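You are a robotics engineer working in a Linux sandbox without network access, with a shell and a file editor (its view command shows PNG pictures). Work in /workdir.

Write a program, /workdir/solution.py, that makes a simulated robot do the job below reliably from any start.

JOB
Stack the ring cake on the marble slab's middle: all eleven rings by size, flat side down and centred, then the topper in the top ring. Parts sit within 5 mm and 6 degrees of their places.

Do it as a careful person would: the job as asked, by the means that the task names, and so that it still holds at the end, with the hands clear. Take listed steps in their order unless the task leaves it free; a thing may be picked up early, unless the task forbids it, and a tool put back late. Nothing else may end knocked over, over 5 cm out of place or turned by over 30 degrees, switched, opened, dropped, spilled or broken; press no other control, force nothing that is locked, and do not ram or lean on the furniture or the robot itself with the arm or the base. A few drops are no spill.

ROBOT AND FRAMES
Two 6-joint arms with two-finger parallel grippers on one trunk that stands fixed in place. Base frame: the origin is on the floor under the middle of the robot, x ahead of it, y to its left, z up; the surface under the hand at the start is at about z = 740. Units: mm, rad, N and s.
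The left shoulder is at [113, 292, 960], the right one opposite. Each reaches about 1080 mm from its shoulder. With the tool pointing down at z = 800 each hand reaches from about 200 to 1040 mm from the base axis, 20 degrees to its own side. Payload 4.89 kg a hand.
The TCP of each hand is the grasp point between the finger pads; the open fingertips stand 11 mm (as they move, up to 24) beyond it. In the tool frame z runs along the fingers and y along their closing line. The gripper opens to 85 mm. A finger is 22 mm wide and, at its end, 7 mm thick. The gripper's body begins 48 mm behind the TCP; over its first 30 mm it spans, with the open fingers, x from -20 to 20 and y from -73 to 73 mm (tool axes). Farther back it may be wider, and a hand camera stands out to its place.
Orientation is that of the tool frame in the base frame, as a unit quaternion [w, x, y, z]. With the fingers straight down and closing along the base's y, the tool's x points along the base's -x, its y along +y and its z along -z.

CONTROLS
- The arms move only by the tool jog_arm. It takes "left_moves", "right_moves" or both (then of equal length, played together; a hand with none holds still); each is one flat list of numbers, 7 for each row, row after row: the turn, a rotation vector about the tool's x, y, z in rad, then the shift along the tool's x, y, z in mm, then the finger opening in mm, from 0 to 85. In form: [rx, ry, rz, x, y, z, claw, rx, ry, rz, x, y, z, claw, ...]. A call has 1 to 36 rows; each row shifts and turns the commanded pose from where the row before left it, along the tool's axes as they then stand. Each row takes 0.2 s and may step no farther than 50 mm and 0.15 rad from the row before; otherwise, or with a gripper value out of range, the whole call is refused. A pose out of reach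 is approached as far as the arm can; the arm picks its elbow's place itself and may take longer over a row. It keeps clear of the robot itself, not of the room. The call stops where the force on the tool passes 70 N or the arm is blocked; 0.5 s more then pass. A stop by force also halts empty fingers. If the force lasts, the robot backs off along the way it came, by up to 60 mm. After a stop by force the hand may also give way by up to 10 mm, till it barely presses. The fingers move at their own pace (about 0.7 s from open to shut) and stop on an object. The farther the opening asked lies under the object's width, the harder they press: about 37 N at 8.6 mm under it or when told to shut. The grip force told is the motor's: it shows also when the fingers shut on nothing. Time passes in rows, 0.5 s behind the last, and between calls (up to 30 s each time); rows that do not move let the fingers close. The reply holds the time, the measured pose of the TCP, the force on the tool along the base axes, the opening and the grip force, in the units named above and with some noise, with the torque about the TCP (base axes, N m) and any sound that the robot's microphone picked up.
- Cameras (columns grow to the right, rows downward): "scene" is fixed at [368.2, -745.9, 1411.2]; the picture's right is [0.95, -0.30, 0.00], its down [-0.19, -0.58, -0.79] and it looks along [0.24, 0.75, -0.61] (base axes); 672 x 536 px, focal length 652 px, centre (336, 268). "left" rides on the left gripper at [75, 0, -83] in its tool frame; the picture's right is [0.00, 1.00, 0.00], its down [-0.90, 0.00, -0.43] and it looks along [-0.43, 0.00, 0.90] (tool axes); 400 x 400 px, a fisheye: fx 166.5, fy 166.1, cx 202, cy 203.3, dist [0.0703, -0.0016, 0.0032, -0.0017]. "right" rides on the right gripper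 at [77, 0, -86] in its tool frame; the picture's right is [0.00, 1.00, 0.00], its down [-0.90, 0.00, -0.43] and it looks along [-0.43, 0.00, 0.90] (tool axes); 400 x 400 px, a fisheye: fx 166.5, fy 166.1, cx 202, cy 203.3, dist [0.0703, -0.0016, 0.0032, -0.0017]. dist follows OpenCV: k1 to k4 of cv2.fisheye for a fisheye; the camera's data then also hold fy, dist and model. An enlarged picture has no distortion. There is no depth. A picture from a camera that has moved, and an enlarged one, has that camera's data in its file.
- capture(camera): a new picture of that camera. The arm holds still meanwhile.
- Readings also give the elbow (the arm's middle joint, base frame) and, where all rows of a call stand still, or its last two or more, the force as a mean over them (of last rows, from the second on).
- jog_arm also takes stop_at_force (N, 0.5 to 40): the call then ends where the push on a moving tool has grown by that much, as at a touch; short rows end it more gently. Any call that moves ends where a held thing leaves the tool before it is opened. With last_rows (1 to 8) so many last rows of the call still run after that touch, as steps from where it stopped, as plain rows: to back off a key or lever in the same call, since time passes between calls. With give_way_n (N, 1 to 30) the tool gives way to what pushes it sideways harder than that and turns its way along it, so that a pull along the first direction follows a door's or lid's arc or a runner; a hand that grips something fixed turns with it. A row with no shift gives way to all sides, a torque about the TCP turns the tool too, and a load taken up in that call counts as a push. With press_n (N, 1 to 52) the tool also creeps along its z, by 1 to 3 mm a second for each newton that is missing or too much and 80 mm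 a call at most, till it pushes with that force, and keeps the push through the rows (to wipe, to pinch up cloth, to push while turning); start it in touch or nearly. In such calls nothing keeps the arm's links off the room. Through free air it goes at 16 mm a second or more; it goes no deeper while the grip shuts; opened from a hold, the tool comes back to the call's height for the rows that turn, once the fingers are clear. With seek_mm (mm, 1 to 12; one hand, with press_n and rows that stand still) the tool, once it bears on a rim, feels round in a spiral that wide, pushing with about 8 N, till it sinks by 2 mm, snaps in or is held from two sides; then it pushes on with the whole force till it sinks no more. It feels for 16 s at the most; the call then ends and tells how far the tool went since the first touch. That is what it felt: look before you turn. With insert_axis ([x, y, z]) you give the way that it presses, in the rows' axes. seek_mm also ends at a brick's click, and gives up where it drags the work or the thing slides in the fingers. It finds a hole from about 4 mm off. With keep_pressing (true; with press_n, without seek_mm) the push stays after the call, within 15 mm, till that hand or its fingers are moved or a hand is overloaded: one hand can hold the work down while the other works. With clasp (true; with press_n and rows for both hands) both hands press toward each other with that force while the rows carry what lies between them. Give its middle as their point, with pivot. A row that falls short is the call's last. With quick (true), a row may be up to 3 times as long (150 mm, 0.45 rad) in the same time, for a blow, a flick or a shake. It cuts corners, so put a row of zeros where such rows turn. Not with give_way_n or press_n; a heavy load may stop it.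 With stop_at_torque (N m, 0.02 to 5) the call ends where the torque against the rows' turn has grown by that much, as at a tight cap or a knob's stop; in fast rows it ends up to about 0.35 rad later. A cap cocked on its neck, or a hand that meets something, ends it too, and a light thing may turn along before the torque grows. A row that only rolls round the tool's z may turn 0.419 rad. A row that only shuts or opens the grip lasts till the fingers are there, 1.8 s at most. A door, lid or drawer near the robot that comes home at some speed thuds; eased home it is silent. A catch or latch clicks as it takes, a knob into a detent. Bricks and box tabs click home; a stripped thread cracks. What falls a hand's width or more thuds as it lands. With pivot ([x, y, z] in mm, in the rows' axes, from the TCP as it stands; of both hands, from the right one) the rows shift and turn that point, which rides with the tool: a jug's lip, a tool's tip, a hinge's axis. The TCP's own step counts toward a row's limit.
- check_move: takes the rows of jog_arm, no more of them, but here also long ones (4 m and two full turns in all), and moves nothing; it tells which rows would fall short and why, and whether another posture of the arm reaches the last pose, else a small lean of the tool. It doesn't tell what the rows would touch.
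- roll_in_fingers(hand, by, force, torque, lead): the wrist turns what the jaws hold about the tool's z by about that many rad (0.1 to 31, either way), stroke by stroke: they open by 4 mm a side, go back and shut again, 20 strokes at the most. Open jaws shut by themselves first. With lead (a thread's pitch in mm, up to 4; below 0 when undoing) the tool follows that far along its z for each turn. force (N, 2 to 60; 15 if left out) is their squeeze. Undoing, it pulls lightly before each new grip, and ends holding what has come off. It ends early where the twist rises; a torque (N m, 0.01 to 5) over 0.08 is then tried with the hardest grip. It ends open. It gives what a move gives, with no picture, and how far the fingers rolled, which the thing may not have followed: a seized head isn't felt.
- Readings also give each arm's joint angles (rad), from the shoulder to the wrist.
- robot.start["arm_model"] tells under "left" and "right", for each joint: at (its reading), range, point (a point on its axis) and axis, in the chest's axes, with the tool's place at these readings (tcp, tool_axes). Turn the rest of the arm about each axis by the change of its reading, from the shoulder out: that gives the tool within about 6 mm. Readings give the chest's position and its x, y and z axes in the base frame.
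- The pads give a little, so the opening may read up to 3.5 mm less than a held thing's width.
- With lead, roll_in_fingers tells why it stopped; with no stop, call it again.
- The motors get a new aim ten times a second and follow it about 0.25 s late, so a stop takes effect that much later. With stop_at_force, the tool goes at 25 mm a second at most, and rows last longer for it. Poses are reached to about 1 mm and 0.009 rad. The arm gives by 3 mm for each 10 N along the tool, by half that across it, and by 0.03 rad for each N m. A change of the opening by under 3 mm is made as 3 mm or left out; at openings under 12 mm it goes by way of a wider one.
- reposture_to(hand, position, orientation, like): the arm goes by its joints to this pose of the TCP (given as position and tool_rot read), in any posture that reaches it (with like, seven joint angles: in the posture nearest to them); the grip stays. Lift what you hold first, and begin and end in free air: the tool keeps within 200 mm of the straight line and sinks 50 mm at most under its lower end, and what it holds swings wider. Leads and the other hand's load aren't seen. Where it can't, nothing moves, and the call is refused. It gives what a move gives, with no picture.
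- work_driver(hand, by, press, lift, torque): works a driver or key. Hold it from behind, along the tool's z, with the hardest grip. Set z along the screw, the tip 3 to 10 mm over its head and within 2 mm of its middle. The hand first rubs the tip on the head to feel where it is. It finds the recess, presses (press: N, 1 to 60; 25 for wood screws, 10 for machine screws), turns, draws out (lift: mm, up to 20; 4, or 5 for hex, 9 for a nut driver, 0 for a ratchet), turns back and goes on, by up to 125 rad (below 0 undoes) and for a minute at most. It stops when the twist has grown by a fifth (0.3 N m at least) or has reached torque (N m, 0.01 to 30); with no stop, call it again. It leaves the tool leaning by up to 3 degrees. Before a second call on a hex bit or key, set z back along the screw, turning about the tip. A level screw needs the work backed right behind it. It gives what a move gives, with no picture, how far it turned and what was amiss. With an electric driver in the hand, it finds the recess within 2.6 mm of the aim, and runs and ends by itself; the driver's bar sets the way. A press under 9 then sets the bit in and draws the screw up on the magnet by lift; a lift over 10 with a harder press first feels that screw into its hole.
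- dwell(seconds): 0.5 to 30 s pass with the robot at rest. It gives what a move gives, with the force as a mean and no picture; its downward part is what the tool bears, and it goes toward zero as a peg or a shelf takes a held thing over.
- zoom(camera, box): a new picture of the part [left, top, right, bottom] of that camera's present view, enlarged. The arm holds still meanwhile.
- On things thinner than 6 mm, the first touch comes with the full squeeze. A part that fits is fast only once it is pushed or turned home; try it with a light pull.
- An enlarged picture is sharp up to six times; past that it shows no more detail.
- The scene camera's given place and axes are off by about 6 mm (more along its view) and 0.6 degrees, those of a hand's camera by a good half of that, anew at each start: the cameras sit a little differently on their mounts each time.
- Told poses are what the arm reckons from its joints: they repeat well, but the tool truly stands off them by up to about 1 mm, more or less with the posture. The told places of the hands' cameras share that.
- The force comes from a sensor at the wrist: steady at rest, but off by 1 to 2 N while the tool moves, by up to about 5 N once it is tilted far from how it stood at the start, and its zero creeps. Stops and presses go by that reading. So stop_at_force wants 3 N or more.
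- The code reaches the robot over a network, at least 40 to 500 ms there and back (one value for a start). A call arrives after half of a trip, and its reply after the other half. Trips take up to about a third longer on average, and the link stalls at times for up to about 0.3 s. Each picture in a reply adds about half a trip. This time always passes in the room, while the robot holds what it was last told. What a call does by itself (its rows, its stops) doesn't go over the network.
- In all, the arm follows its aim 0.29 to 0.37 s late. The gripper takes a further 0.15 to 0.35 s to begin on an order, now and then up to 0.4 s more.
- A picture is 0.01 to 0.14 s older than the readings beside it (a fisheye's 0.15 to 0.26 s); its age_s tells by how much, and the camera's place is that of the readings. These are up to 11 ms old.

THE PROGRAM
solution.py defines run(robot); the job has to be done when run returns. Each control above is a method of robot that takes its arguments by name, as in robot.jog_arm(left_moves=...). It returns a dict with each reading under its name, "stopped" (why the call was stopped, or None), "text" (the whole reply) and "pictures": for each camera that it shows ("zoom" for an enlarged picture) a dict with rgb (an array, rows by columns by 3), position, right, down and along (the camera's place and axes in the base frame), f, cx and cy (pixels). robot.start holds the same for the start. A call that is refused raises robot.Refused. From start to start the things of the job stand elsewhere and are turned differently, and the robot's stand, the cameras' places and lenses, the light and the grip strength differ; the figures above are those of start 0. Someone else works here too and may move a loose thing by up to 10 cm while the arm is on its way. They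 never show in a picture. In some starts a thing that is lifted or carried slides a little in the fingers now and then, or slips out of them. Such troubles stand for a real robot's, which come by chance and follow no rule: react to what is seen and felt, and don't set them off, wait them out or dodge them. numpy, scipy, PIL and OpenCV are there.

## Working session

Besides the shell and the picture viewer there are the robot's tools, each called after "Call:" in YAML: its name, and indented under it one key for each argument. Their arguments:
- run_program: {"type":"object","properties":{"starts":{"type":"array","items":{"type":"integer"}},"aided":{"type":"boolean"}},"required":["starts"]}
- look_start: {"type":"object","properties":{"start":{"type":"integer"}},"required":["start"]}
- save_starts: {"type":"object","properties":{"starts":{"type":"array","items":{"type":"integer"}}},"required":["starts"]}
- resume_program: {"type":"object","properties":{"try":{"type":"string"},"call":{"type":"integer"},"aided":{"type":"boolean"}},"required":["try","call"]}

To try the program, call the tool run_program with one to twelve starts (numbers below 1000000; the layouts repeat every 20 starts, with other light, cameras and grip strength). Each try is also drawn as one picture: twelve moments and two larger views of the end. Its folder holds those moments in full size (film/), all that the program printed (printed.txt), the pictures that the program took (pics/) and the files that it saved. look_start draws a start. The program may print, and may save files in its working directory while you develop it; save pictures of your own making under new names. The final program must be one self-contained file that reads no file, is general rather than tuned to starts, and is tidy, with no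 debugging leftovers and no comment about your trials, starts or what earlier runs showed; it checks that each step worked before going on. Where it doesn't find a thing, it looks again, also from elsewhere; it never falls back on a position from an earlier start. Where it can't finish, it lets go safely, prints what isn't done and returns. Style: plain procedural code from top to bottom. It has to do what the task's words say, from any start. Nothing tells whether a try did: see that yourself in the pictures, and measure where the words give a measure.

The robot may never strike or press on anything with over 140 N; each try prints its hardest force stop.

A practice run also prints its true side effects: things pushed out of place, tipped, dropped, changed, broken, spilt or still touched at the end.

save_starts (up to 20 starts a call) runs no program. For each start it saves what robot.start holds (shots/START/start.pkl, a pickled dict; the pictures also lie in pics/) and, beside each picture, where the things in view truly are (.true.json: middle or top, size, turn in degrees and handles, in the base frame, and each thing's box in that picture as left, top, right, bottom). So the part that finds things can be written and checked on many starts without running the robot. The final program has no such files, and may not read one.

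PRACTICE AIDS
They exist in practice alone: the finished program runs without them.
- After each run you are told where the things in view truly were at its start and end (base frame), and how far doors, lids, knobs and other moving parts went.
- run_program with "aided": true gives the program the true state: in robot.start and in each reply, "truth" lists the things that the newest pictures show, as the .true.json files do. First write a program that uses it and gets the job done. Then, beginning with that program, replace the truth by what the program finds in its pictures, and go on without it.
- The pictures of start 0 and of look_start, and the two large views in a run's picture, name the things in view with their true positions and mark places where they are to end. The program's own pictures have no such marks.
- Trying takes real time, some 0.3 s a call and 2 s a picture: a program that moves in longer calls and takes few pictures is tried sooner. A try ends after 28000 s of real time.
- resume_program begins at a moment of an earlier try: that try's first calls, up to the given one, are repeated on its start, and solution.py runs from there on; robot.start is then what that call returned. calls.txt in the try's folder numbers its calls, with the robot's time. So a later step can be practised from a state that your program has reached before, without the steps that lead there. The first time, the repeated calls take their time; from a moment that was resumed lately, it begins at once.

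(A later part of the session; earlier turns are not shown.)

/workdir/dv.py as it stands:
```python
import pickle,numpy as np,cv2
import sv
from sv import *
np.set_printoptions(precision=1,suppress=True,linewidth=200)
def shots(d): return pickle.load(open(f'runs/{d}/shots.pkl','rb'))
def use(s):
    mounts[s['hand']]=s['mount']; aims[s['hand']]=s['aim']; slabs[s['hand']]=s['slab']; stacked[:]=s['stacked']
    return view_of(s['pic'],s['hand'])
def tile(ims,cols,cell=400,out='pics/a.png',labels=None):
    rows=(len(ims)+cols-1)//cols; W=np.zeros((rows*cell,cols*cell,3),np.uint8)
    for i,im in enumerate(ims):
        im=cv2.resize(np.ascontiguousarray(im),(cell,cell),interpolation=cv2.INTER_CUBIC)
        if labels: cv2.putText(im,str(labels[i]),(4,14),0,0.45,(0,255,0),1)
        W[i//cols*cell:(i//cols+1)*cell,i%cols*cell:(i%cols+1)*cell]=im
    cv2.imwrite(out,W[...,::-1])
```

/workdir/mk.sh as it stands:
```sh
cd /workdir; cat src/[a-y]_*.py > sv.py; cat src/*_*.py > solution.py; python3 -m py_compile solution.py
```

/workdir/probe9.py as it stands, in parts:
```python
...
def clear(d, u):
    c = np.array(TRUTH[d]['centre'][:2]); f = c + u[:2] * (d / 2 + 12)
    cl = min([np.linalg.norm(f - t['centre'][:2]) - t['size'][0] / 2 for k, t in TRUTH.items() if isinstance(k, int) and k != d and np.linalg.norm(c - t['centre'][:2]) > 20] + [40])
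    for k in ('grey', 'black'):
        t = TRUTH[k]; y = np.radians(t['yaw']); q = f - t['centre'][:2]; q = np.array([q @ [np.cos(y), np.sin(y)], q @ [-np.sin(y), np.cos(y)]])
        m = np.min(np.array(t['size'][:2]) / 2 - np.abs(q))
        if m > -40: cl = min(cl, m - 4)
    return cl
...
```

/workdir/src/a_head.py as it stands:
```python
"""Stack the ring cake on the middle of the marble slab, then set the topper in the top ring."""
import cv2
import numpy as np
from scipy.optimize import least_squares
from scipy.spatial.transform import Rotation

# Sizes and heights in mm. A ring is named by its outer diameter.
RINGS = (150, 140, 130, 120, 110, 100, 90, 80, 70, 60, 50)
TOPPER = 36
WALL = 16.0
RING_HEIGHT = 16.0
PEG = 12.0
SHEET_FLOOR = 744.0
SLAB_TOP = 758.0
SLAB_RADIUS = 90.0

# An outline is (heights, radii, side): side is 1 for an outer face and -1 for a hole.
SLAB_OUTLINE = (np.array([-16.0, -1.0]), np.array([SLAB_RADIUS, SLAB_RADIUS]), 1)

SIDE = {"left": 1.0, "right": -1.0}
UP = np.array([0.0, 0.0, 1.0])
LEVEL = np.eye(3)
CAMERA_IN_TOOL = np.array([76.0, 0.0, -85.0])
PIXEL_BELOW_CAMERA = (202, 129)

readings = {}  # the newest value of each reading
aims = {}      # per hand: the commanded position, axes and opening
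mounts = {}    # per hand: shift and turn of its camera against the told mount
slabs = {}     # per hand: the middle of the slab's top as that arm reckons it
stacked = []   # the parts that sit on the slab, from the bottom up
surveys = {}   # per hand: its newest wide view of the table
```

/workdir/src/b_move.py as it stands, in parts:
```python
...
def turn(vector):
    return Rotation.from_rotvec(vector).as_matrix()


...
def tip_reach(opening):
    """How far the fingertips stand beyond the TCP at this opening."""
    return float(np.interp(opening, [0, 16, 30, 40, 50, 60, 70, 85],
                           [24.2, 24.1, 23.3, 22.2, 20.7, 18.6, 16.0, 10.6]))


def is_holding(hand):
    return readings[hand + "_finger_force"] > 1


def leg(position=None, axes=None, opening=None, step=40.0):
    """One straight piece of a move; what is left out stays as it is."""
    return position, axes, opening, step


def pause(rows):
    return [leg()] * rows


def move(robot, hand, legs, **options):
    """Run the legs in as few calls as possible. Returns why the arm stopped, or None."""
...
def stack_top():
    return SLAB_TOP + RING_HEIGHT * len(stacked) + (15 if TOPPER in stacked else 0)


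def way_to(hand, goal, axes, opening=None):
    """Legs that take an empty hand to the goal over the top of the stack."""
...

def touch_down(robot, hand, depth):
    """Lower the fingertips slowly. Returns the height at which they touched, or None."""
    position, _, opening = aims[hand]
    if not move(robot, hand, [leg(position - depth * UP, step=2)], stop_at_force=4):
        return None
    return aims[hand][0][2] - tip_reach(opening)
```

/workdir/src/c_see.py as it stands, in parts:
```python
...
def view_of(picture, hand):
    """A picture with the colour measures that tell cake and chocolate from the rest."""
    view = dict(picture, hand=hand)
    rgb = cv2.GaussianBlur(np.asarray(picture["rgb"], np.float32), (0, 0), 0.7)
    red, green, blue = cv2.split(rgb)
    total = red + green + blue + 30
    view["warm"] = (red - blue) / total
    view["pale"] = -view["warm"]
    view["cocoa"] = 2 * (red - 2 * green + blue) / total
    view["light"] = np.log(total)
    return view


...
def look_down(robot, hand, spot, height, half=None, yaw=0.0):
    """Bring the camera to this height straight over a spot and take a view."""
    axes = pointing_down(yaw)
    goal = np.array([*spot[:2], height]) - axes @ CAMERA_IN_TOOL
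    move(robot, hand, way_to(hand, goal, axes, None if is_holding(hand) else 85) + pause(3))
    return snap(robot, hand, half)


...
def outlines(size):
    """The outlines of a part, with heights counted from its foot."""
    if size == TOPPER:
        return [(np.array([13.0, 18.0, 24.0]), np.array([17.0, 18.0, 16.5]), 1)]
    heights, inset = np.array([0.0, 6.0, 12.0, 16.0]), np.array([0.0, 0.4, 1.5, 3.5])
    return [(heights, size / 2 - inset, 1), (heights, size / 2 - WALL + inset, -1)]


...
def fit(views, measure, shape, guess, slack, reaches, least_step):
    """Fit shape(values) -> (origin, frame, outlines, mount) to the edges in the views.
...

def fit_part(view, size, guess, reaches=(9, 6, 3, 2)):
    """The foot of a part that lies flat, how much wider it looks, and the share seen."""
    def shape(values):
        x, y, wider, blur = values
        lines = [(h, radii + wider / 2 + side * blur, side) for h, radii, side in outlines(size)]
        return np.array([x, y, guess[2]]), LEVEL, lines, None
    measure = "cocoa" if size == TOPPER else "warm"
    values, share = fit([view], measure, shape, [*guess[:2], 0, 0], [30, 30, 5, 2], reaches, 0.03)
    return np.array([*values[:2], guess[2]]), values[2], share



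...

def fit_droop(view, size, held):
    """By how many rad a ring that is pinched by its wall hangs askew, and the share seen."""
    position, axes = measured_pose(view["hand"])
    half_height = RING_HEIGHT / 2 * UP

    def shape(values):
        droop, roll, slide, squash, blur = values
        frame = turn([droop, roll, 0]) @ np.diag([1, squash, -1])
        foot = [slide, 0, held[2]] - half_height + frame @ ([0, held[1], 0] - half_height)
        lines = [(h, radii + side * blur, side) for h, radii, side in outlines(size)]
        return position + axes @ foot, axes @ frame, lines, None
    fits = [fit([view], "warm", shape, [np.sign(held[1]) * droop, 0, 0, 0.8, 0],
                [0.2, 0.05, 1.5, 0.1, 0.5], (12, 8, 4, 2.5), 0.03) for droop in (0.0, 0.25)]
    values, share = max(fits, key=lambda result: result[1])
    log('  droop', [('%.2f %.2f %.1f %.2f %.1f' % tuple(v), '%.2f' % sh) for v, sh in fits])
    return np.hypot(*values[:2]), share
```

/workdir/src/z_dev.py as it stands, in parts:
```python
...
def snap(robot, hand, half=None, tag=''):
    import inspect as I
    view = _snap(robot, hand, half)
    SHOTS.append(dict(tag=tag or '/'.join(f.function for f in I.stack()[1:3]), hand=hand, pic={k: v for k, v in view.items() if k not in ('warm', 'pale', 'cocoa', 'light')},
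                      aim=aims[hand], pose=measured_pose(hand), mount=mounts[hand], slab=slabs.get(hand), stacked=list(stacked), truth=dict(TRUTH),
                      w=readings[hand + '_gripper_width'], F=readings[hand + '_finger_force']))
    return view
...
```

Call:
run_program:
  starts: [2,4]
  aided: true

```text
start 2: the program ran to its end; ended at 645 s after 304 calls; force stops 0; side effects: none; picture: runs/032_start2/film.png
truly, at the start (base frame, mm): marble cake slab middle [599.0, -29.0, 749.0], turned -95.0 degrees; cake ring middle [742.0, 319.0, 752.0], turned 90.0 degrees; cake ring middle [748.0, -371.0, 752.0], turned 130.0 degrees; cake ring middle [619.0, 188.0, 752.0], turned 170.0 degrees; cake ring middle [618.0, -231.0, 752.0], turned -150.0 degrees; cake ring middle [764.0, -221.0, 752.0], turned -110.0 degrees; cake ring middle [767.0, 169.0, 752.0], turned -70.0 degrees; cake ring middle [613.0, -405.0, 752.0], turned -30.0 degrees; cake ring middle [597.0, 366.0, 752.0], turned -110.0 degrees; cake ring middle [742.0, 319.0, 752.0], turned 50.0 degrees; cake ring middle [748.0, -371.0, 752.0], turned 90.0 degrees; cake ring middle [619.0, 188.0, 752.0], turned 130.0 degrees; chocolate topper middle [563.0, -321.0, 765.0], turned 90.0 degrees; grey baking sheet middle [684.0, 258.0, 744.0], turned -90.0 degrees; black baking sheet middle [688.0, -305.0, 744.0], turned -90.0 degrees
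truly, at the end (base frame, mm): marble cake slab middle [599.0, -29.0, 749.0], turned -95.0 degrees; cake ring middle [742.0, 319.0, 752.0], turned 90.0 degrees; cake ring middle [748.0, -371.0, 752.0], turned 130.0 degrees; cake ring middle [615.0, 188.0, 752.0], turned 170.0 degrees; cake ring middle [621.0, -232.0, 752.0], turned -150.0 degrees; cake ring middle [768.0, -221.0, 752.0], turned -110.0 degrees; cake ring middle [770.0, 169.0, 752.0], turned -70.0 degrees; cake ring middle [614.0, -405.0, 752.0], turned -32.0 degrees; cake ring middle [599.0, 366.0, 752.0], turned -110.0 degrees; cake ring middle [743.0, 320.0, 752.0], turned 50.0 degrees; cake ring middle [748.0, -371.0, 752.0], turned 90.0 degrees; cake ring middle [619.0, 188.0, 752.0], turned 130.0 degrees; chocolate topper middle [563.0, -321.0, 765.0], turned 90.0 degrees; grey baking sheet middle [684.0, 258.0, 744.0], turned -90.0 degrees; black baking sheet middle [688.0, -305.0, 744.0], turned -90.0 degrees; ring cake leaflet middle [969.0, -27.0, 873.0], turned -89.0 degrees

start 4: the program ran to its end; ended at 677 s after 314 calls; force stops 0; side effects: none; picture: runs/032_start4/film.png
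truly, at the start (base frame, mm): marble cake slab middle [549.0, 81.0, 749.0], turned -100.0 degrees; cake ring middle [700.0, 439.0, 752.0], turned 90.0 degrees; cake ring middle [698.0, -271.0, 752.0], turned 130.0 degrees; cake ring middle [576.0, 309.0, 752.0], turned 170.0 degrees; cake ring middle [568.0, -131.0, 752.0], turned -150.0 degrees; cake ring middle [714.0, -121.0, 752.0], turned -110.0 degrees; cake ring middle [723.0, 289.0, 752.0], turned -70.0 degrees; cake ring middle [563.0, -305.0, 752.0], turned -30.0 degrees; cake ring middle [552.0, 495.0, 752.0], turned -11.0 degrees; cake ring middle [700.0, 439.0, 752.0], turned 50.0 degrees; cake ring middle [698.0, -271.0, 752.0], turned 90.0 degrees; cake ring middle [576.0, 309.0, 752.0], turned 130.0 degrees; chocolate topper middle [513.0, -221.0, 765.0], turned 90.0 degrees; black baking sheet middle [638.0, -205.0, 744.0], turned -90.0 degrees; grey baking sheet middle [642.0, 379.0, 744.0], turned -90.0 degrees
truly, at the end (base frame, mm): marble cake slab middle [549.0, 81.0, 749.0], turned -100.0 degrees; cake ring middle [700.0, 439.0, 752.0], turned 90.0 degrees; cake ring middle [698.0, -271.0, 752.0], turned 130.0 degrees; cake ring middle [572.0, 309.0, 752.0], turned 169.0 degrees; cake ring middle [566.0, -131.0, 752.0], turned -149.0 degrees; cake ring middle [713.0, -120.0, 752.0], turned -109.0 degrees; cake ring middle [726.0, 289.0, 752.0], turned -71.0 degrees; cake ring middle [565.0, -304.0, 752.0], turned -33.0 degrees; cake ring middle [553.0, 496.0, 752.0], turned -11.0 degrees; cake ring middle [701.0, 439.0, 752.0], turned 51.0 degrees; cake ring middle [698.0, -271.0, 752.0], turned 90.0 degrees; cake ring middle [576.0, 309.0, 752.0], turned 130.0 degrees; chocolate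 topper middle [513.0, -221.0, 765.0], turned 90.0 degrees; grey baking sheet middle [642.0, 379.0, 744.0], turned -90.0 degrees; black baking sheet middle [638.0, -205.0, 744.0], turned -90.0 degrees; yellow prep bowl middle [546.0, -663.0, 764.0], turned 90.0 degrees
```

```bash
cd /workdir && sort -s -k1,1n runs/032*/log.txt | sed 's/tilt/t/g; s/ fl [0-9.]*//'
```

```text
70 cmd +4 ph 4: w+3.8/0 t 0 [-1 -1 34] LOST moved 1 dent 0.4
70 cmd +8 ph 5: w+8.1/0 t 0 [0 0 2] | w+8.1/0 t 0 [0 0 1] moved 0 dent 0.2
70 cmd +8 ph 1: w+8.1/0 t 0 [0 0 2] | w+8.1/0 t 0 [0 0 1] moved 0 dent 0.2
70 cmd +12 ph 9: w+13.1/0 t 0 [0 1 1] | w+13.1/0 t 0 [1 1 1] moved 1 dent 0.3
70 cmd +4 ph 0: w+4.2/0 t 0 [0 0 0] | w+4.2/0 t 0 [0 1 0] moved 1 dent 0.3
70 cmd +8 ph 4: w+9.0/0 t 0 [0 0 1] | w+9.0/0 t 0 [0 0 1] moved 0 dent 0.1
70 cmd +8 ph 10: w+8.5/0 t 0 [0 0 1] | w+8.5/0 t 0 [ 0 -1  1] moved 0 dent 0.4
70 cmd +12 ph 1: w+12.2/0 t 0 [0 1 1] | w+12.2/0 t 0 [0 0 1] moved 0 dent 0.2
80 cmd +4 ph 8: w+4.8/0 t 0 [0 0 1] | w+4.8/0 t 0 [-1  0  1] moved 0 dent 0.3
80 cmd +8 ph 3: w+8.5/0 t 1 [0 0 0] | w+8.5/0 t 1 [-1  0  0] moved 1 dent 0.1
80 cmd +8 ph 1: w+8.8/0 t 0 [0 0 1] | w+8.8/0 t 0 [-1  0  1] moved 1 dent 0.3
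80 cmd +12 ph 2: w+13.2/0 t 0 [0 1 1] | w+13.2/0 t 0 [0 0 1] moved 0 dent 0.1
80 cmd +4 ph 3: w+4.2/0 t 0 [0 0 1] | w+4.2/0 t 0 [0 0 1] moved 1 dent 0.1
80 cmd +8 ph 8: w+8.1/0 t 0 [1 0 1] | w+8.1/0 t 0 [0 0 1] moved 0 dent 0.2
80 cmd +8 ph 3: w+8.6/0 t 0 [-1  1  1] | w+8.6/0 t 0 [-1  1  1] moved 0 dent 0.1
80 cmd +12 ph 3: w+13.6/0 t 0 [ 0 -1  1] | w+13.6/0 t 0 [-1 -1  1] moved 0 dent 0.1
90 cmd +4 ph 5: w+4.0/0 t 0 [0 0 2] | w+4.0/0 t 0 [-1  0  2] moved 1 dent 0.1
90 cmd +8 ph 7: w+6.2/0 t 0 [ 0 -1 35] LOST moved 1 dent 0.2
90 cmd +8 ph 7: w+8.7/0 t 0 [-1  1  3] | w+8.7/0 t 0 [-1  1  3] moved 1 dent 0.4
90 cmd +12 ph 3: w+10.8/0 t 0 [ 1 -1 35] LOST moved 1 dent 0.3
90 cmd +4 ph 3: w+4.7/0 t 0 [0 0 1] | w+4.7/0 t 0 [0 0 1] moved 0 dent 0.1
90 cmd +8 ph 10: w+8.6/0 t 0 [0 0 3] | w+8.6/0 t 0 [0 0 2] moved 0 dent 0.1
90 cmd +8 ph 9: w+8.4/0 t 0 [0 0 2] | w+8.4/0 t 0 [1 1 2] moved 1 dent 0.1
90 cmd +12 ph 6: w+12.7/0 t 0 [-1  1  3] | w+12.7/0 t 0 [-1  0  3] moved 1 dent 0.1
100 cmd +4 ph 3: w+3.6/0 t 0 [-1  0 35] LOST moved 1 dent 0.2
100 cmd +8 ph 8: w+8.6/0 t 0 [-1  0  3] | w+8.6/0 t 0 [-1  0  3] moved 1 dent 0.2
100 cmd +8 ph 1: w+8.6/0 t 0 [-1  1  2] | w+8.6/0 t 0 [-1  1  2] moved 0 dent 0.1
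100 cmd +12 ph 2: w+12.9/0 t 0 [-1  0  4] | w+12.9/0 t 0 [-1  0  4] moved 1 dent 0.0
100 cmd +4 ph 11: w+4.4/0 t 0 [0 0 2] | w+4.4/0 t 0 [0 0 2] moved 0 dent 0.1
100 cmd +8 ph 10: w+7.2/0 t 0 [ 0  2 35] LOST moved 2 dent 0.1
100 cmd +8 ph 10: w+8.8/0 t 0 [ 0 -1  2] | w+8.8/0 t 0 [0 0 2] moved 1 dent 0.0
100 cmd +12 ph 6: w+12.0/0 t 0 [ 0 -1  4] | w+12.0/0 t 0 [ 0 -1  4] moved 0 dent 0.1
110 cmd +4 ph 3: w+4.0/0 t 0 [0 0 2] | w+4.0/0 t 0 [0 1 2] moved 1 dent 0.1
110 cmd +8 ph 1: w+7.1/0 t 0 [0 0 3] | w+7.1/0 t 0 [-1 -1  3] moved 1 dent 0.0
110 cmd +8 ph 11: w+9.0/0 t 0 [0 0 1] | w+9.0/0 t 0 [-1 -1  1] moved 1 dent 0.1
110 cmd +12 ph 1: w+11.1/0 t 0 [-1 -1 34] LOST moved 1 dent 0.1
110 cmd +4 ph 3: w+3.6/0 t 0 [0 0 4] | w+3.6/0 t 0 [0 0 4] moved 0 dent 0.2
110 cmd +8 ph 0: w+9.1/0 t 0 [0 0 3] | w+9.1/0 t 0 [0 0 3] moved 0 dent 0.1
110 cmd +8 ph 2: w+8.9/0 t 0 [-1  1  4] | w+8.9/0 t 0 [-1  1  4] moved 0 dent 0.1
110 cmd +12 ph 11: w+13.5/0 t 0 [0 1 1] | w+13.5/0 t 0 [-1  1  2] moved 1 dent 0.0
120 cmd +4 ph 0: w+4.1/0 t 0 [-1  0 35] LOST moved 1 dent 0.1
120 cmd +8 ph 11: w+8.5/0 t 0 [ 0 -1  2] | w+8.5/0 t 0 [ 0 -1  2] moved 1 dent 0.1
120 cmd +8 ph 2: w+7.5/0 t 0 [-1 -1 34] LOST moved 1 dent 0.1
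120 cmd +12 ph 1: w+11.3/0 t 0 [-1  1 35] LOST moved 1 dent 0.1
120 cmd +4 ph 0: w+4.0/0 t 0 [ 1  0 35] LOST moved 1 dent 0.0
120 cmd +8 ph 3: w+8.8/0 t 0 [ 0 -1  4] | w+8.8/0 t 0 [ 1 -1  4] moved 0 dent 0.0
120 cmd +8 ph 9: w+8.8/0 t 0 [0 0 3] | w+8.8/0 t 0 [0 0 3] moved 0 dent 0.1
120 cmd +12 ph 4: w+12.3/0 t 0 [ 1  0 35] LOST moved 1 dent 0.0
130 cmd +4 ph 4: w+3.7/0 t 0 [ 1  1 35] LOST moved 1 dent 0.1
130 cmd +4 ph 9: w+3.7/0 t 0 [ 0  1 35] LOST moved 1 dent 0.1
130 cmd +4 ph 1: w+3.7/0 t 0 [ 1 -1 35] LOST moved 1 dent 0.0
130 cmd +4 ph 7: w+3.7/0 t 0 [ 0 -1 35] LOST moved 1 dent 0.0
130 cmd +4 ph 6: w+3.6/0 t 0 [ 2 -1 35] LOST moved 2 dent 0.0
130 cmd +4 ph 10: w+3.6/0 t 0 [ 0 -1 35] LOST moved 1 dent 0.1
130 cmd +4 ph 1: w+3.6/0 t 0 [ 0  1 35] LOST moved 1 dent 0.1
130 cmd +4 ph 5: w+3.6/0 t 0 [ 0  0 35] LOST moved 0 dent 0.0
```

```bash
cd /workdir && cat probe9.py | head -50; cat st9.py; ls runs/029_start2; head -c 2500 runs/029_start2/log.txt
```

```text
rng = np.random.default_rng()
def clear(d, u):
    c = np.array(TRUTH[d]['centre'][:2]); f = c + u[:2] * (d / 2 + 12)
    cl = min([np.linalg.norm(f - t['centre'][:2]) - t['size'][0] / 2 for k, t in TRUTH.items() if isinstance(k, int) and k != d and np.linalg.norm(c - t['centre'][:2]) > 20] + [40])
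    for k in ('grey', 'black'):
        t = TRUTH[k]; y = np.radians(t['yaw']); q = f - t['centre'][:2]; q = np.array([q @ [np.cos(y), np.sin(y)], q @ [-np.sin(y), np.cos(y)]])
        m = np.min(np.array(t['size'][:2]) / 2 - np.abs(q))
        if m > -40: cl = min(cl, m - 4)
    return cl
def trial(robot, hand, d, variant):
    t = TRUTH[d]; foot = np.array([*t['centre'][:2], 744.])
    if t['tilt'] > 1: return False
    for _ in range(200):
        a = rng.uniform(0, 2 * np.pi); u = np.array([np.cos(a), np.sin(a), 0])
        if clear(d, u) > 19 and (hand == 'right' or u[1] < 0.4): break
    else: return False
    ph = abs((np.degrees(a) - t['yaw'] + 11.25) % 22.5 - 11.25)
    offset, opening, _ = grip_for(d); pre, closed = variant
    axes = axes_along(u); spot = foot + offset * u
    move(robot, hand, [leg(spot + (40 + tip_reach(opening)) * UP, axes, opening, 50), leg(), leg()])
    snap(robot, hand); SHOTS.clear()
    if np.linalg.norm(TRUTH[d]['centre'][:2] - foot[:2]) > 2.5: return True
    move(robot, hand, [leg(spot + (4 + tip_reach(opening)) * UP, step=12)])
    floor = touch_down(robot, hand, 10)
    p = np.array([*spot[:2], floor + 0.4 + tip_reach(closed)])
    move(robot, hand, [leg(p)] + ([leg(opening=pre)] if pre else []))
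    t0 = readings['clock']
    st = move(robot, hand, [leg(opening=closed), leg(p + 4 * UP), leg(p + 10 * UP)])
    o = '%d %s>%s ph %.0f %.1fs%s' % (d, pre, closed, ph, readings['clock'] - t0, ' STOP' if st else '')
    for k in range(4):
        o += ' %+.1f/%.0f' % (readings[hand + '_gripper_width'] - closed, readings[hand + '_finger_force'])
        if k < 3: readings.update(robot.dwell(seconds=(0.5, 0.5, 3)[k]))
    log(o)
    move(robot, hand, [leg(p + 2 * UP, step=3.3), leg(), leg(opening=opening), leg(), leg(p + 50 * UP, step=12)])
    snap(robot, hand)
    return True
def run(robot):
    learn(robot.start); robot = Spy(robot); readings.update(robot.start)
    for hand in SIDE:
        aims[hand] = (*measured_pose(hand), 85.0); mounts[hand] = np.zeros(6)
    for hand, ds in (('right', (140, 120, 110, 90)), ('left', (150, 130, 100, 80))):
        make_room(robot, hand); look_down(robot, hand, (680, SIDE[hand] * 290), 1080)
        for d in ds:
            look_down(robot, hand, TRUTH[d]['centre'], 960, 80)
            for n in range(9):
                if not trial(robot, hand, d, VARIANTS[n * len(VARIANTS) // 9]): break
VARIANTS = [(20, 12), (0, 12), (20, 14)]
import sys,glob,re,collections,numpy as np
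for f in sorted(glob.glob(f'runs/{sys.argv[1]}_*/log.txt')):
    G=collections.defaultdict(list); print(f)
    for l in open(f):
        p=l.split()
        if len(p)<8: continue
        S=np.array([[float(v) for v in q.split('/')] for q in p[-4:]]); T=float(p[4][:-1])
        bad='STOP' in l or S[:,1].max()>15 or S[-1,1]<0.6 or np.ptp(S[:,0])>1.1
        G[p[1]].append((T,bad,S[-1,0],S[-1,1]))
        if bad and len(sys.argv)>2: print('   ',l.strip())
    for k,v in G.items(): v=np.array(v); print(' ',k,'n',len(v),'bad',int(v[:,1].sum()),'T',np.sort(v[:,0])[[0,len(v)//2,-3,-2,-1]],'err',np.percentile(v[:,2],[10,50,90]).round(1),'F',np.percentile(v[:,3],[10,50,90]).round(0))
calls.txt
film
film.png
log.txt
pics
printed.txt
solution.py
140 20>12 ph 10 1.8s +1.3/8 +0.7/4 +1.3/3 +1.3/4
140 20>12 ph 8 2.6s +1.3/7 +1.3/5 -0.5/34 -0.5/0
140 0>12 ph 1 1.7s +1.9/11 +1.3/6 +1.6/7 +1.6/7
140 0>12 ph 5 2.6s +1.9/8 +1.6/8 +1.6/8 +1.6/8
140 0>12 ph 9 1.6s +1.3/7 -0.5/34 -0.5/0 -0.5/0
140 20>14 ph 10 1.8s -0.1/1 -0.1/1 -0.1/1 -0.1/1
140 20>14 ph 4 1.8s +1.2/4 +0.9/3 +0.9/3 +0.9/2
140 20>14 ph 1 1.6s +1.2/7 +0.9/5 +0.3/4 +0.3/4
120 20>12 ph 1 2.7s +1.9/14 +1.9/10 +1.9/9 +1.6/10
120 20>12 ph 2 2.6s +1.6/9 +1.6/9 +1.6/8 +1.6/9
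120 20>12 ph 10 1.7s +1.6/10 +1.3/6 +1.3/5 +1.3/6
120 0>12 ph 2 2.3s +1.6/9 +1.6/7 +1.9/8 +1.9/8
120 0>12 ph 11 2.7s -0.8/0 +0.1/0 +0.1/0 +0.1/0
120 0>12 ph 8 2.3s +1.3/6 +1.3/6 +1.3/6 +1.3/6
120 20>14 ph 7 1.8s +0.3/3 +0.3/1 +0.3/1 +0.3/1
120 20>14 ph 2 3.6s STOP +9.6/0 -0.4/0 -0.4/0 -0.4/0
120 20>14 ph 1 2.1s STOP -0.4/0 -0.4/0 -0.4/1 -0.4/0
110 20>12 ph 3 2.5s +1.9/9 +1.9/8 +1.9/9 +1.9/9
110 20>12 ph 10 1.8s +1.6/10 +1.6/6 +1.6/7 +1.6/6
110 20>12 ph 11 2.0s +1.6/10 +1.3/6 +1.3/6 +1.3/6
110 0>12 ph 6 2.6s +1.6/9 +1.6/9 +1.6/8 +1.6/9
110 0>12 ph 2 2.7s +1.9/9 +1.9/9 +1.6/9 +1.6/9
110 0>12 ph 1 2.6s +1.9/9 +1.9/8 +1.9/8 +1.9/8
110 20>14 ph 4 2.6s +0.9/4 -0.4/0 -0.1/0 -0.1/0
110 20>14 ph 8 2.4s STOP -0.4/0 -0.4/1 -0.4/0 -0.4/0
110 20>14 ph 10 1.7s +0.9/4 +0.3/3 +0.3/3 +0.3/3
90 20>12 ph 7 2.6s +1.9/9 +1.9/10 +1.9/10 +1.9/10
90 20>12 ph 3 2.5s +1.9/8 +1.9/8 +1.9/8 +1.9/8
90 20>12 ph 7 2.7s +1.9/8 +1.9/8 +1.9/8 +1.9/8
90 0>12 ph 0 2.5s +1.9/8 +1.9/8 +1.9/8 +1.6/8
90 0>12 ph 2 2.4s +1.9/8 +1.9/8 +1.9/9 +1.9/8
90 0>12 ph 7 2.6s +1.9/9 +1.9/9 +1.9/9 +1.9/9
90 20>14 ph 3 2.2s STOP -0.1/0 -0.1/1 -0.1/0 -0.1/0
90 20>14 ph 6 2.7s +4.0/0 -0.1/0 -0.1/0 -0.1/0
90 20>14 ph 3 2.2s STOP -0.1/0 -0.1/0 -0.1/0 -0.1/0
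150 20>12 ph 9 2.6s +1.3/7 +1.3/6 +0.7/6 +0.7/5
150 20>12 ph 9 1.7s +1.6/10 +1.3/6 +0.7/5 +0.1/0
150 20>12 ph 9 1.6s +1.6/7 +0.7/5 +0.7/4 +0.7/4
150 0>12 ph 5 2.6s +1.3/8 +1.3/7 +1.3/8 +1.3/7
150 0>12 ph 6 2.4s +1.3/6 +1.3/5 +0.7/4 +0.7/5
150 0>12 ph 5 2.4s +1.6/11 +1.6/10 +1.6/10 +1.6/8
150 20>14 ph 4 3.0s STOP +5.2/2 +0.3/0 +0.3/0 +0.3/0
150 20>14 ph 6 1.8s +1.2/4 +0.9/3 +0.3/2 +0.3/2
150 20>14 ph 3 1.6s +1.2/7 -0.4/33 +0.3/0 +0.3/0
130 20>12 ph 10 1.8s +1.9/9 +1.3/7 +1.3/4 +1.3/4
130 20>12 ph 11 2.0s +1.6/8 +1.3/7 +0.1/33 +0.1/0
130 20>12 ph 9 2.6s +1.3/7 +1.3/6 +1.3/6 +1.3/6
130 0>12 ph 4 2.6s +1.6/8 +1.6/8 +1.6/7 +1.6/8
130 0>12 ph 10 2.8s +1.3/6 +1.3/5 +1.3/6 +1.3/6
130 0>12 ph 4 2.6s +1.3/6 +1.3/6 +1.3/5 +0.7/4
130 20>14 ph 6 1.8s +1.2/6 +4.3/0 -0.1/0 -0.1/0
130 20>14 ph 3 3.2s S
```

```bash
cd /workdir && cp -r src src_old1 && python3 - <<'E'
import re
def sub(path, old, new):
    s=open(path).read(); assert s.count(old)==1,(path,old,s.count(old)); open(path,'w').write(s.replace(old,new))
a='src/a_head.py'; b='src/b_move.py'; c='src/c_see.py'
sub(a,'''stacked = []   # the parts that sit on the slab, from the bottom up
surveys = {}   # per hand: its newest wide view of the table
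''','''surveys = {}   # per hand: its newest wide view of the table
stacked = {}   # per part on the stack, from the bottom up: how far it sits off its place
loaded = set()  # the hands that carry a part
''')
sub(b,'''def is_holding(hand):
    return readings[hand + "_finger_force"] > 1


''','')
sub(b,'''def touch_down(robot, hand, depth):
    """Lower the fingertips slowly. Returns the height at which they touched, or None."""
    position, _, opening = aims[hand]
    if not move(robot, hand, [leg(position - depth * UP, step=2)], stop_at_force=4):
        return None
    return aims[hand][0][2] - tip_reach(opening)
''','''def stack_clearance(hand, position, axes):
    """How far the fingers, the knuckles and the camera of a hand stay from the stack."""
    points = position + HAND_CORNERS @ axes.T
    above_slab = np.maximum(points[:, 2] - SLAB_TOP, 0)
    sideways = np.linalg.norm(points[:, :2] - slabs[hand][:2], axis=1) - (80 - above_slab * 5 / 16)
    return np.min(np.maximum(sideways, points[:, 2] - stack_top()))
''')
sub(a,'''PIXEL_BELOW_CAMERA''','''HAND_CORNERS = np.array([[102, 0, -80], [70, 0, -80], [-58, 0, -80], [0, 73, -48], [0, -73, -48],
                         [0, 50, 11], [0, -50, 11], [0, 0, 24]])
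PIXEL_BELOW_CAMERA''')
sub(c,'''    view["pale"] = -view["warm"]
''','''    view["pale"] = -view["warm"]
    view["amber"] = (red - blue) / 255
''')
sub(c,'''    move(robot, hand, way_to(hand, goal, axes, None if is_holding(hand) else 85) + pause(3))
''','''    while stacked and stack_clearance(hand, goal, axes) < 40:
        goal = goal + 10 * UP
    move(robot, hand, way_to(hand, goal, axes, None if hand in loaded else 85) + pause(3))
''')
s=open(c).read()
i=s.index('def fit_part'); j=s.index('def fit_droop')
s=s[:i]+'''def fit_part(views, size, foot, frame=LEVEL, reaches=(9, 6, 3, 2), rise=0.01, lean=1e-4, wider=5):
    """A part's foot and frame, how much wider it looks, and the share of it seen.

    Its height, tilt and width may stray from the guess by about rise, lean and wider.
    """
    def shape(values):
        lines = [(heights, radii + values[5] / 2 + side * values[6], side)
                 for heights, radii, side in outlines(size)]
        return foot + values[:3], turn([*values[3:5], 0]) @ frame, lines, None
    values, share = fit(views, "cocoa" if size == TOPPER else "warm", shape, np.zeros(7),
                        [30, 30, rise, lean, lean, wider, 2], reaches, 0.03)
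    return *shape(values)[:2], values[5], share


def fit_hole(view, size, guess):
    """The foot of the stack's top ring, from the edge of its hole, and the share seen."""
    heights, radii, side = outlines(size)[1]

    def shape(values):
        return np.array([*values[:2], guess[2]]), LEVEL, [(heights, radii + values[2], side)], None
    values, share = fit([view], "amber", shape, [*guess[:2], 1], [30, 30, 0.2],
                        (min(14, radii[0] - 2), 6, 3, 2), 0.05)
    return np.array([*values[:2], guess[2]]), share


'''+s[j:]
open(c,'w').write(s)
sub('src/z_dev.py',"('warm', 'pale', 'cocoa', 'light')","('warm', 'pale', 'cocoa', 'light', 'amber')")
sub('src/z_dev.py',"stacked=list(stacked)","stacked=dict(stacked)")
sub('dv.py',"stacked[:]=s['stacked']","stacked.clear(); stacked.update(dict.fromkeys(s['stacked'],np.zeros(3))); readings[s['hand']+'_position']=s['pose'][0]; readings[s['hand']+'_tool_rot']=np.roll(Rotation.from_matrix(s['pose'][1]).as_quat(),1)")
E
sh mk.sh; cat > t11.py <<'E'
from dv import *
for run in ('031_start2','031_start4'):
  for s in shots(run):
    v=use(s); p,R=s['pose']
    d=min((k for k in s['truth'] if isinstance(k,int) and 70<=k<=130),key=lambda k:np.linalg.norm(np.subtract(s['truth'][k]['centre'][:2],p[:2]))+abs(s['w']-(2*(np.sqrt((k/2-16)**2-121)-7)+6))/3)
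    t=s['truth'][d]
    if d==130: continue
    foot=np.array([*p[:2],779.]); 
    f,fr,w,sh=fit_part([v],d,foot,reaches=(4,3,2),rise=2,lean=0.05,wider=1)
    print(d,'HELD' if t['centre'][2]>760 else 'no  ',f-foot,'w %.1f sh %.2f'%(w,sh),'tilt %.1f'%np.degrees(np.arccos(fr[2,2])),'true',np.array(t['centre'])-8*UP-foot if t['centre'][2]>760 else '')
E
python3 t11.py | sort -s -k1,1n -k2,2 | awk 'NR%2==0'
```

```text
70 HELD [1.8 2.3 0.6] w 0.5 sh 0.65 tilt 2.6 true [ 0.   0.2 -1. ]
70 HELD [-0.8 -0.4  0.5] w 0.7 sh 0.56 tilt 0.2 true [-0.1 -0.2  0. ]
70 HELD [-1.8  1.6  0.9] w 0.2 sh 0.63 tilt 1.0 true [ 0.5 -0.3  0. ]
70 HELD [-1.6  0.9  0.2] w 0.3 sh 0.57 tilt 0.3 true [-0.6  0.6  0. ]
70 HELD [-1.1  0.7 -0.4] w -0.6 sh 0.60 tilt 0.2 true [-0.5 -0.1 -1. ]
70 HELD [-0.  -0.4 -1.5] w -0.3 sh 0.65 tilt 1.1 true [0.1 0.3 0. ]
70 no   [-2.7  1.5  0.5] w 0.1 sh 0.24 tilt 1.1 true 
80 HELD [-1.8 -0.8  0.7] w 0.9 sh 0.70 tilt 1.8 true [ 0.3  0.4 -1. ]
80 HELD [-2.1  1.  -0. ] w 0.6 sh 0.68 tilt 1.6 true [ 0.5  0.4 -1. ]
80 HELD [-2.  -1.   1.1] w 0.9 sh 0.69 tilt 1.8 true [-0.3  0.7  0. ]
80 HELD [-1.5 -1.2  0.6] w 0.9 sh 0.71 tilt 1.8 true [ 0.2 -0.3 -1. ]
80 HELD [-1.2 -0.4 -1.3] w -0.7 sh 0.62 tilt 1.6 true [0.3 0.  0. ]
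80 HELD [-0.2  0.2 -0.7] w -0.3 sh 0.69 tilt 1.3 true [0.3 0.2 0. ]
80 HELD [-0.7 -0.5 -1.4] w -0.5 sh 0.63 tilt 0.8 true [-0.4  0.4 -1. ]
80 HELD [ 0.3 -0.8 -0. ] w -0.1 sh 0.63 tilt 1.6 true [-0.2  0.1  1. ]
90 HELD [1.1 1.4 1.9] w 0.6 sh 0.69 tilt 3.1 true [ 0.3 -0.7 -1. ]
90 HELD [-2.7 -0.5  1.2] w -0.2 sh 0.59 tilt 0.9 true [ 0.4 -0.3  0. ]
90 HELD [-2.5 -0.1  2. ] w -0.3 sh 0.67 tilt 0.9 true [1.3 0.4 0. ]
90 HELD [-3.7 -2.7 -2.7] w -1.1 sh 0.56 tilt 2.5 true [ 0.4 -0.2 -1. ]
90 HELD [-4.7 -0.5 -2.4] w -0.9 sh 0.59 tilt 2.5 true [0.4 0.7 0. ]
90 HELD [-4.8  3.1 -3. ] w -1.4 sh 0.57 tilt 3.3 true [ 0.5  0.1 -1. ]
90 HELD [ 0.2 -4.9 -2.6] w -1.2 sh 0.58 tilt 1.9 true [0.1 0.  0. ]
90 no   [0.6 1.6 0.1] w -0.1 sh 0.17 tilt 0.6 true 
100 HELD [1.  2.8 0.2] w 0.9 sh 0.74 tilt 2.1 true [ 0.2  0.1 -2. ]
100 HELD [-0.4  2.3  0.9] w 0.5 sh 0.69 tilt 1.2 true [ 0.1  0.  -1. ]
100 HELD [-0.1 -0.5 -1.4] w -0.4 sh 0.69 tilt 1.4 true [ 0.1 -0.9  0. ]
100 HELD [ 0.2 -0.8 -1.7] w -0.0 sh 0.73 tilt 2.0 true [-0.1 -0.8  0. ]
100 HELD [ 0.5 -0.6 -0.9] w -0.1 sh 0.68 tilt 1.0 true [ 0.5 -0.3  1. ]
100 no   [ 0.8 -2.4  1. ] w 0.2 sh 0.13 tilt 2.7 true 
110 HELD [-4.5  1.7 -2.9] w -0.9 sh 0.45 tilt 0.9 true [-0.2  0.4 -1. ]
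110 HELD [ 5.5 -3.  -4.5] w -1.0 sh 0.65 tilt 2.4 true [-0.3 -0.3 -1. ]
110 HELD [-4.6  2.6 -2.9] w -1.1 sh 0.55 tilt 0.3 true [-0.9  0.4  0. ]
110 HELD [-4.3  2.4 -1.4] w -0.9 sh 0.61 tilt 1.5 true [-0.4  0.3  2. ]
110 no   [-2.8  1.2 -0.2] w -0.1 sh 0.13 tilt 2.5 true 
110 no   [-1.9  0.  -0.1] w -0.1 sh 0.15 tilt 2.1 true 
120 HELD [-1.8  1.2  3. ] w 0.8 sh 0.74 tilt 1.2 true [-0.3 -0.2  0. ]
120 HELD [-2.5  0.2  1.7] w 0.1 sh 0.75 tilt 0.5 true [ 0.3 -0.5  0. ]
120 HELD [ 1.5 -5.  -2.8] w -0.9 sh 0.65 tilt 2.3 true [-0.7  0.7  1. ]
120 no   [-3.2 -0.1 -0.2] w -0.2 sh 0.14 tilt 2.2 true 
120 no   [-2.5  1.5  1.6] w 0.3 sh 0.15 tilt 3.9 true 
120 no   [-1.7 -1.3  1.4] w 0.2 sh 0.16 tilt 3.1 true 
```

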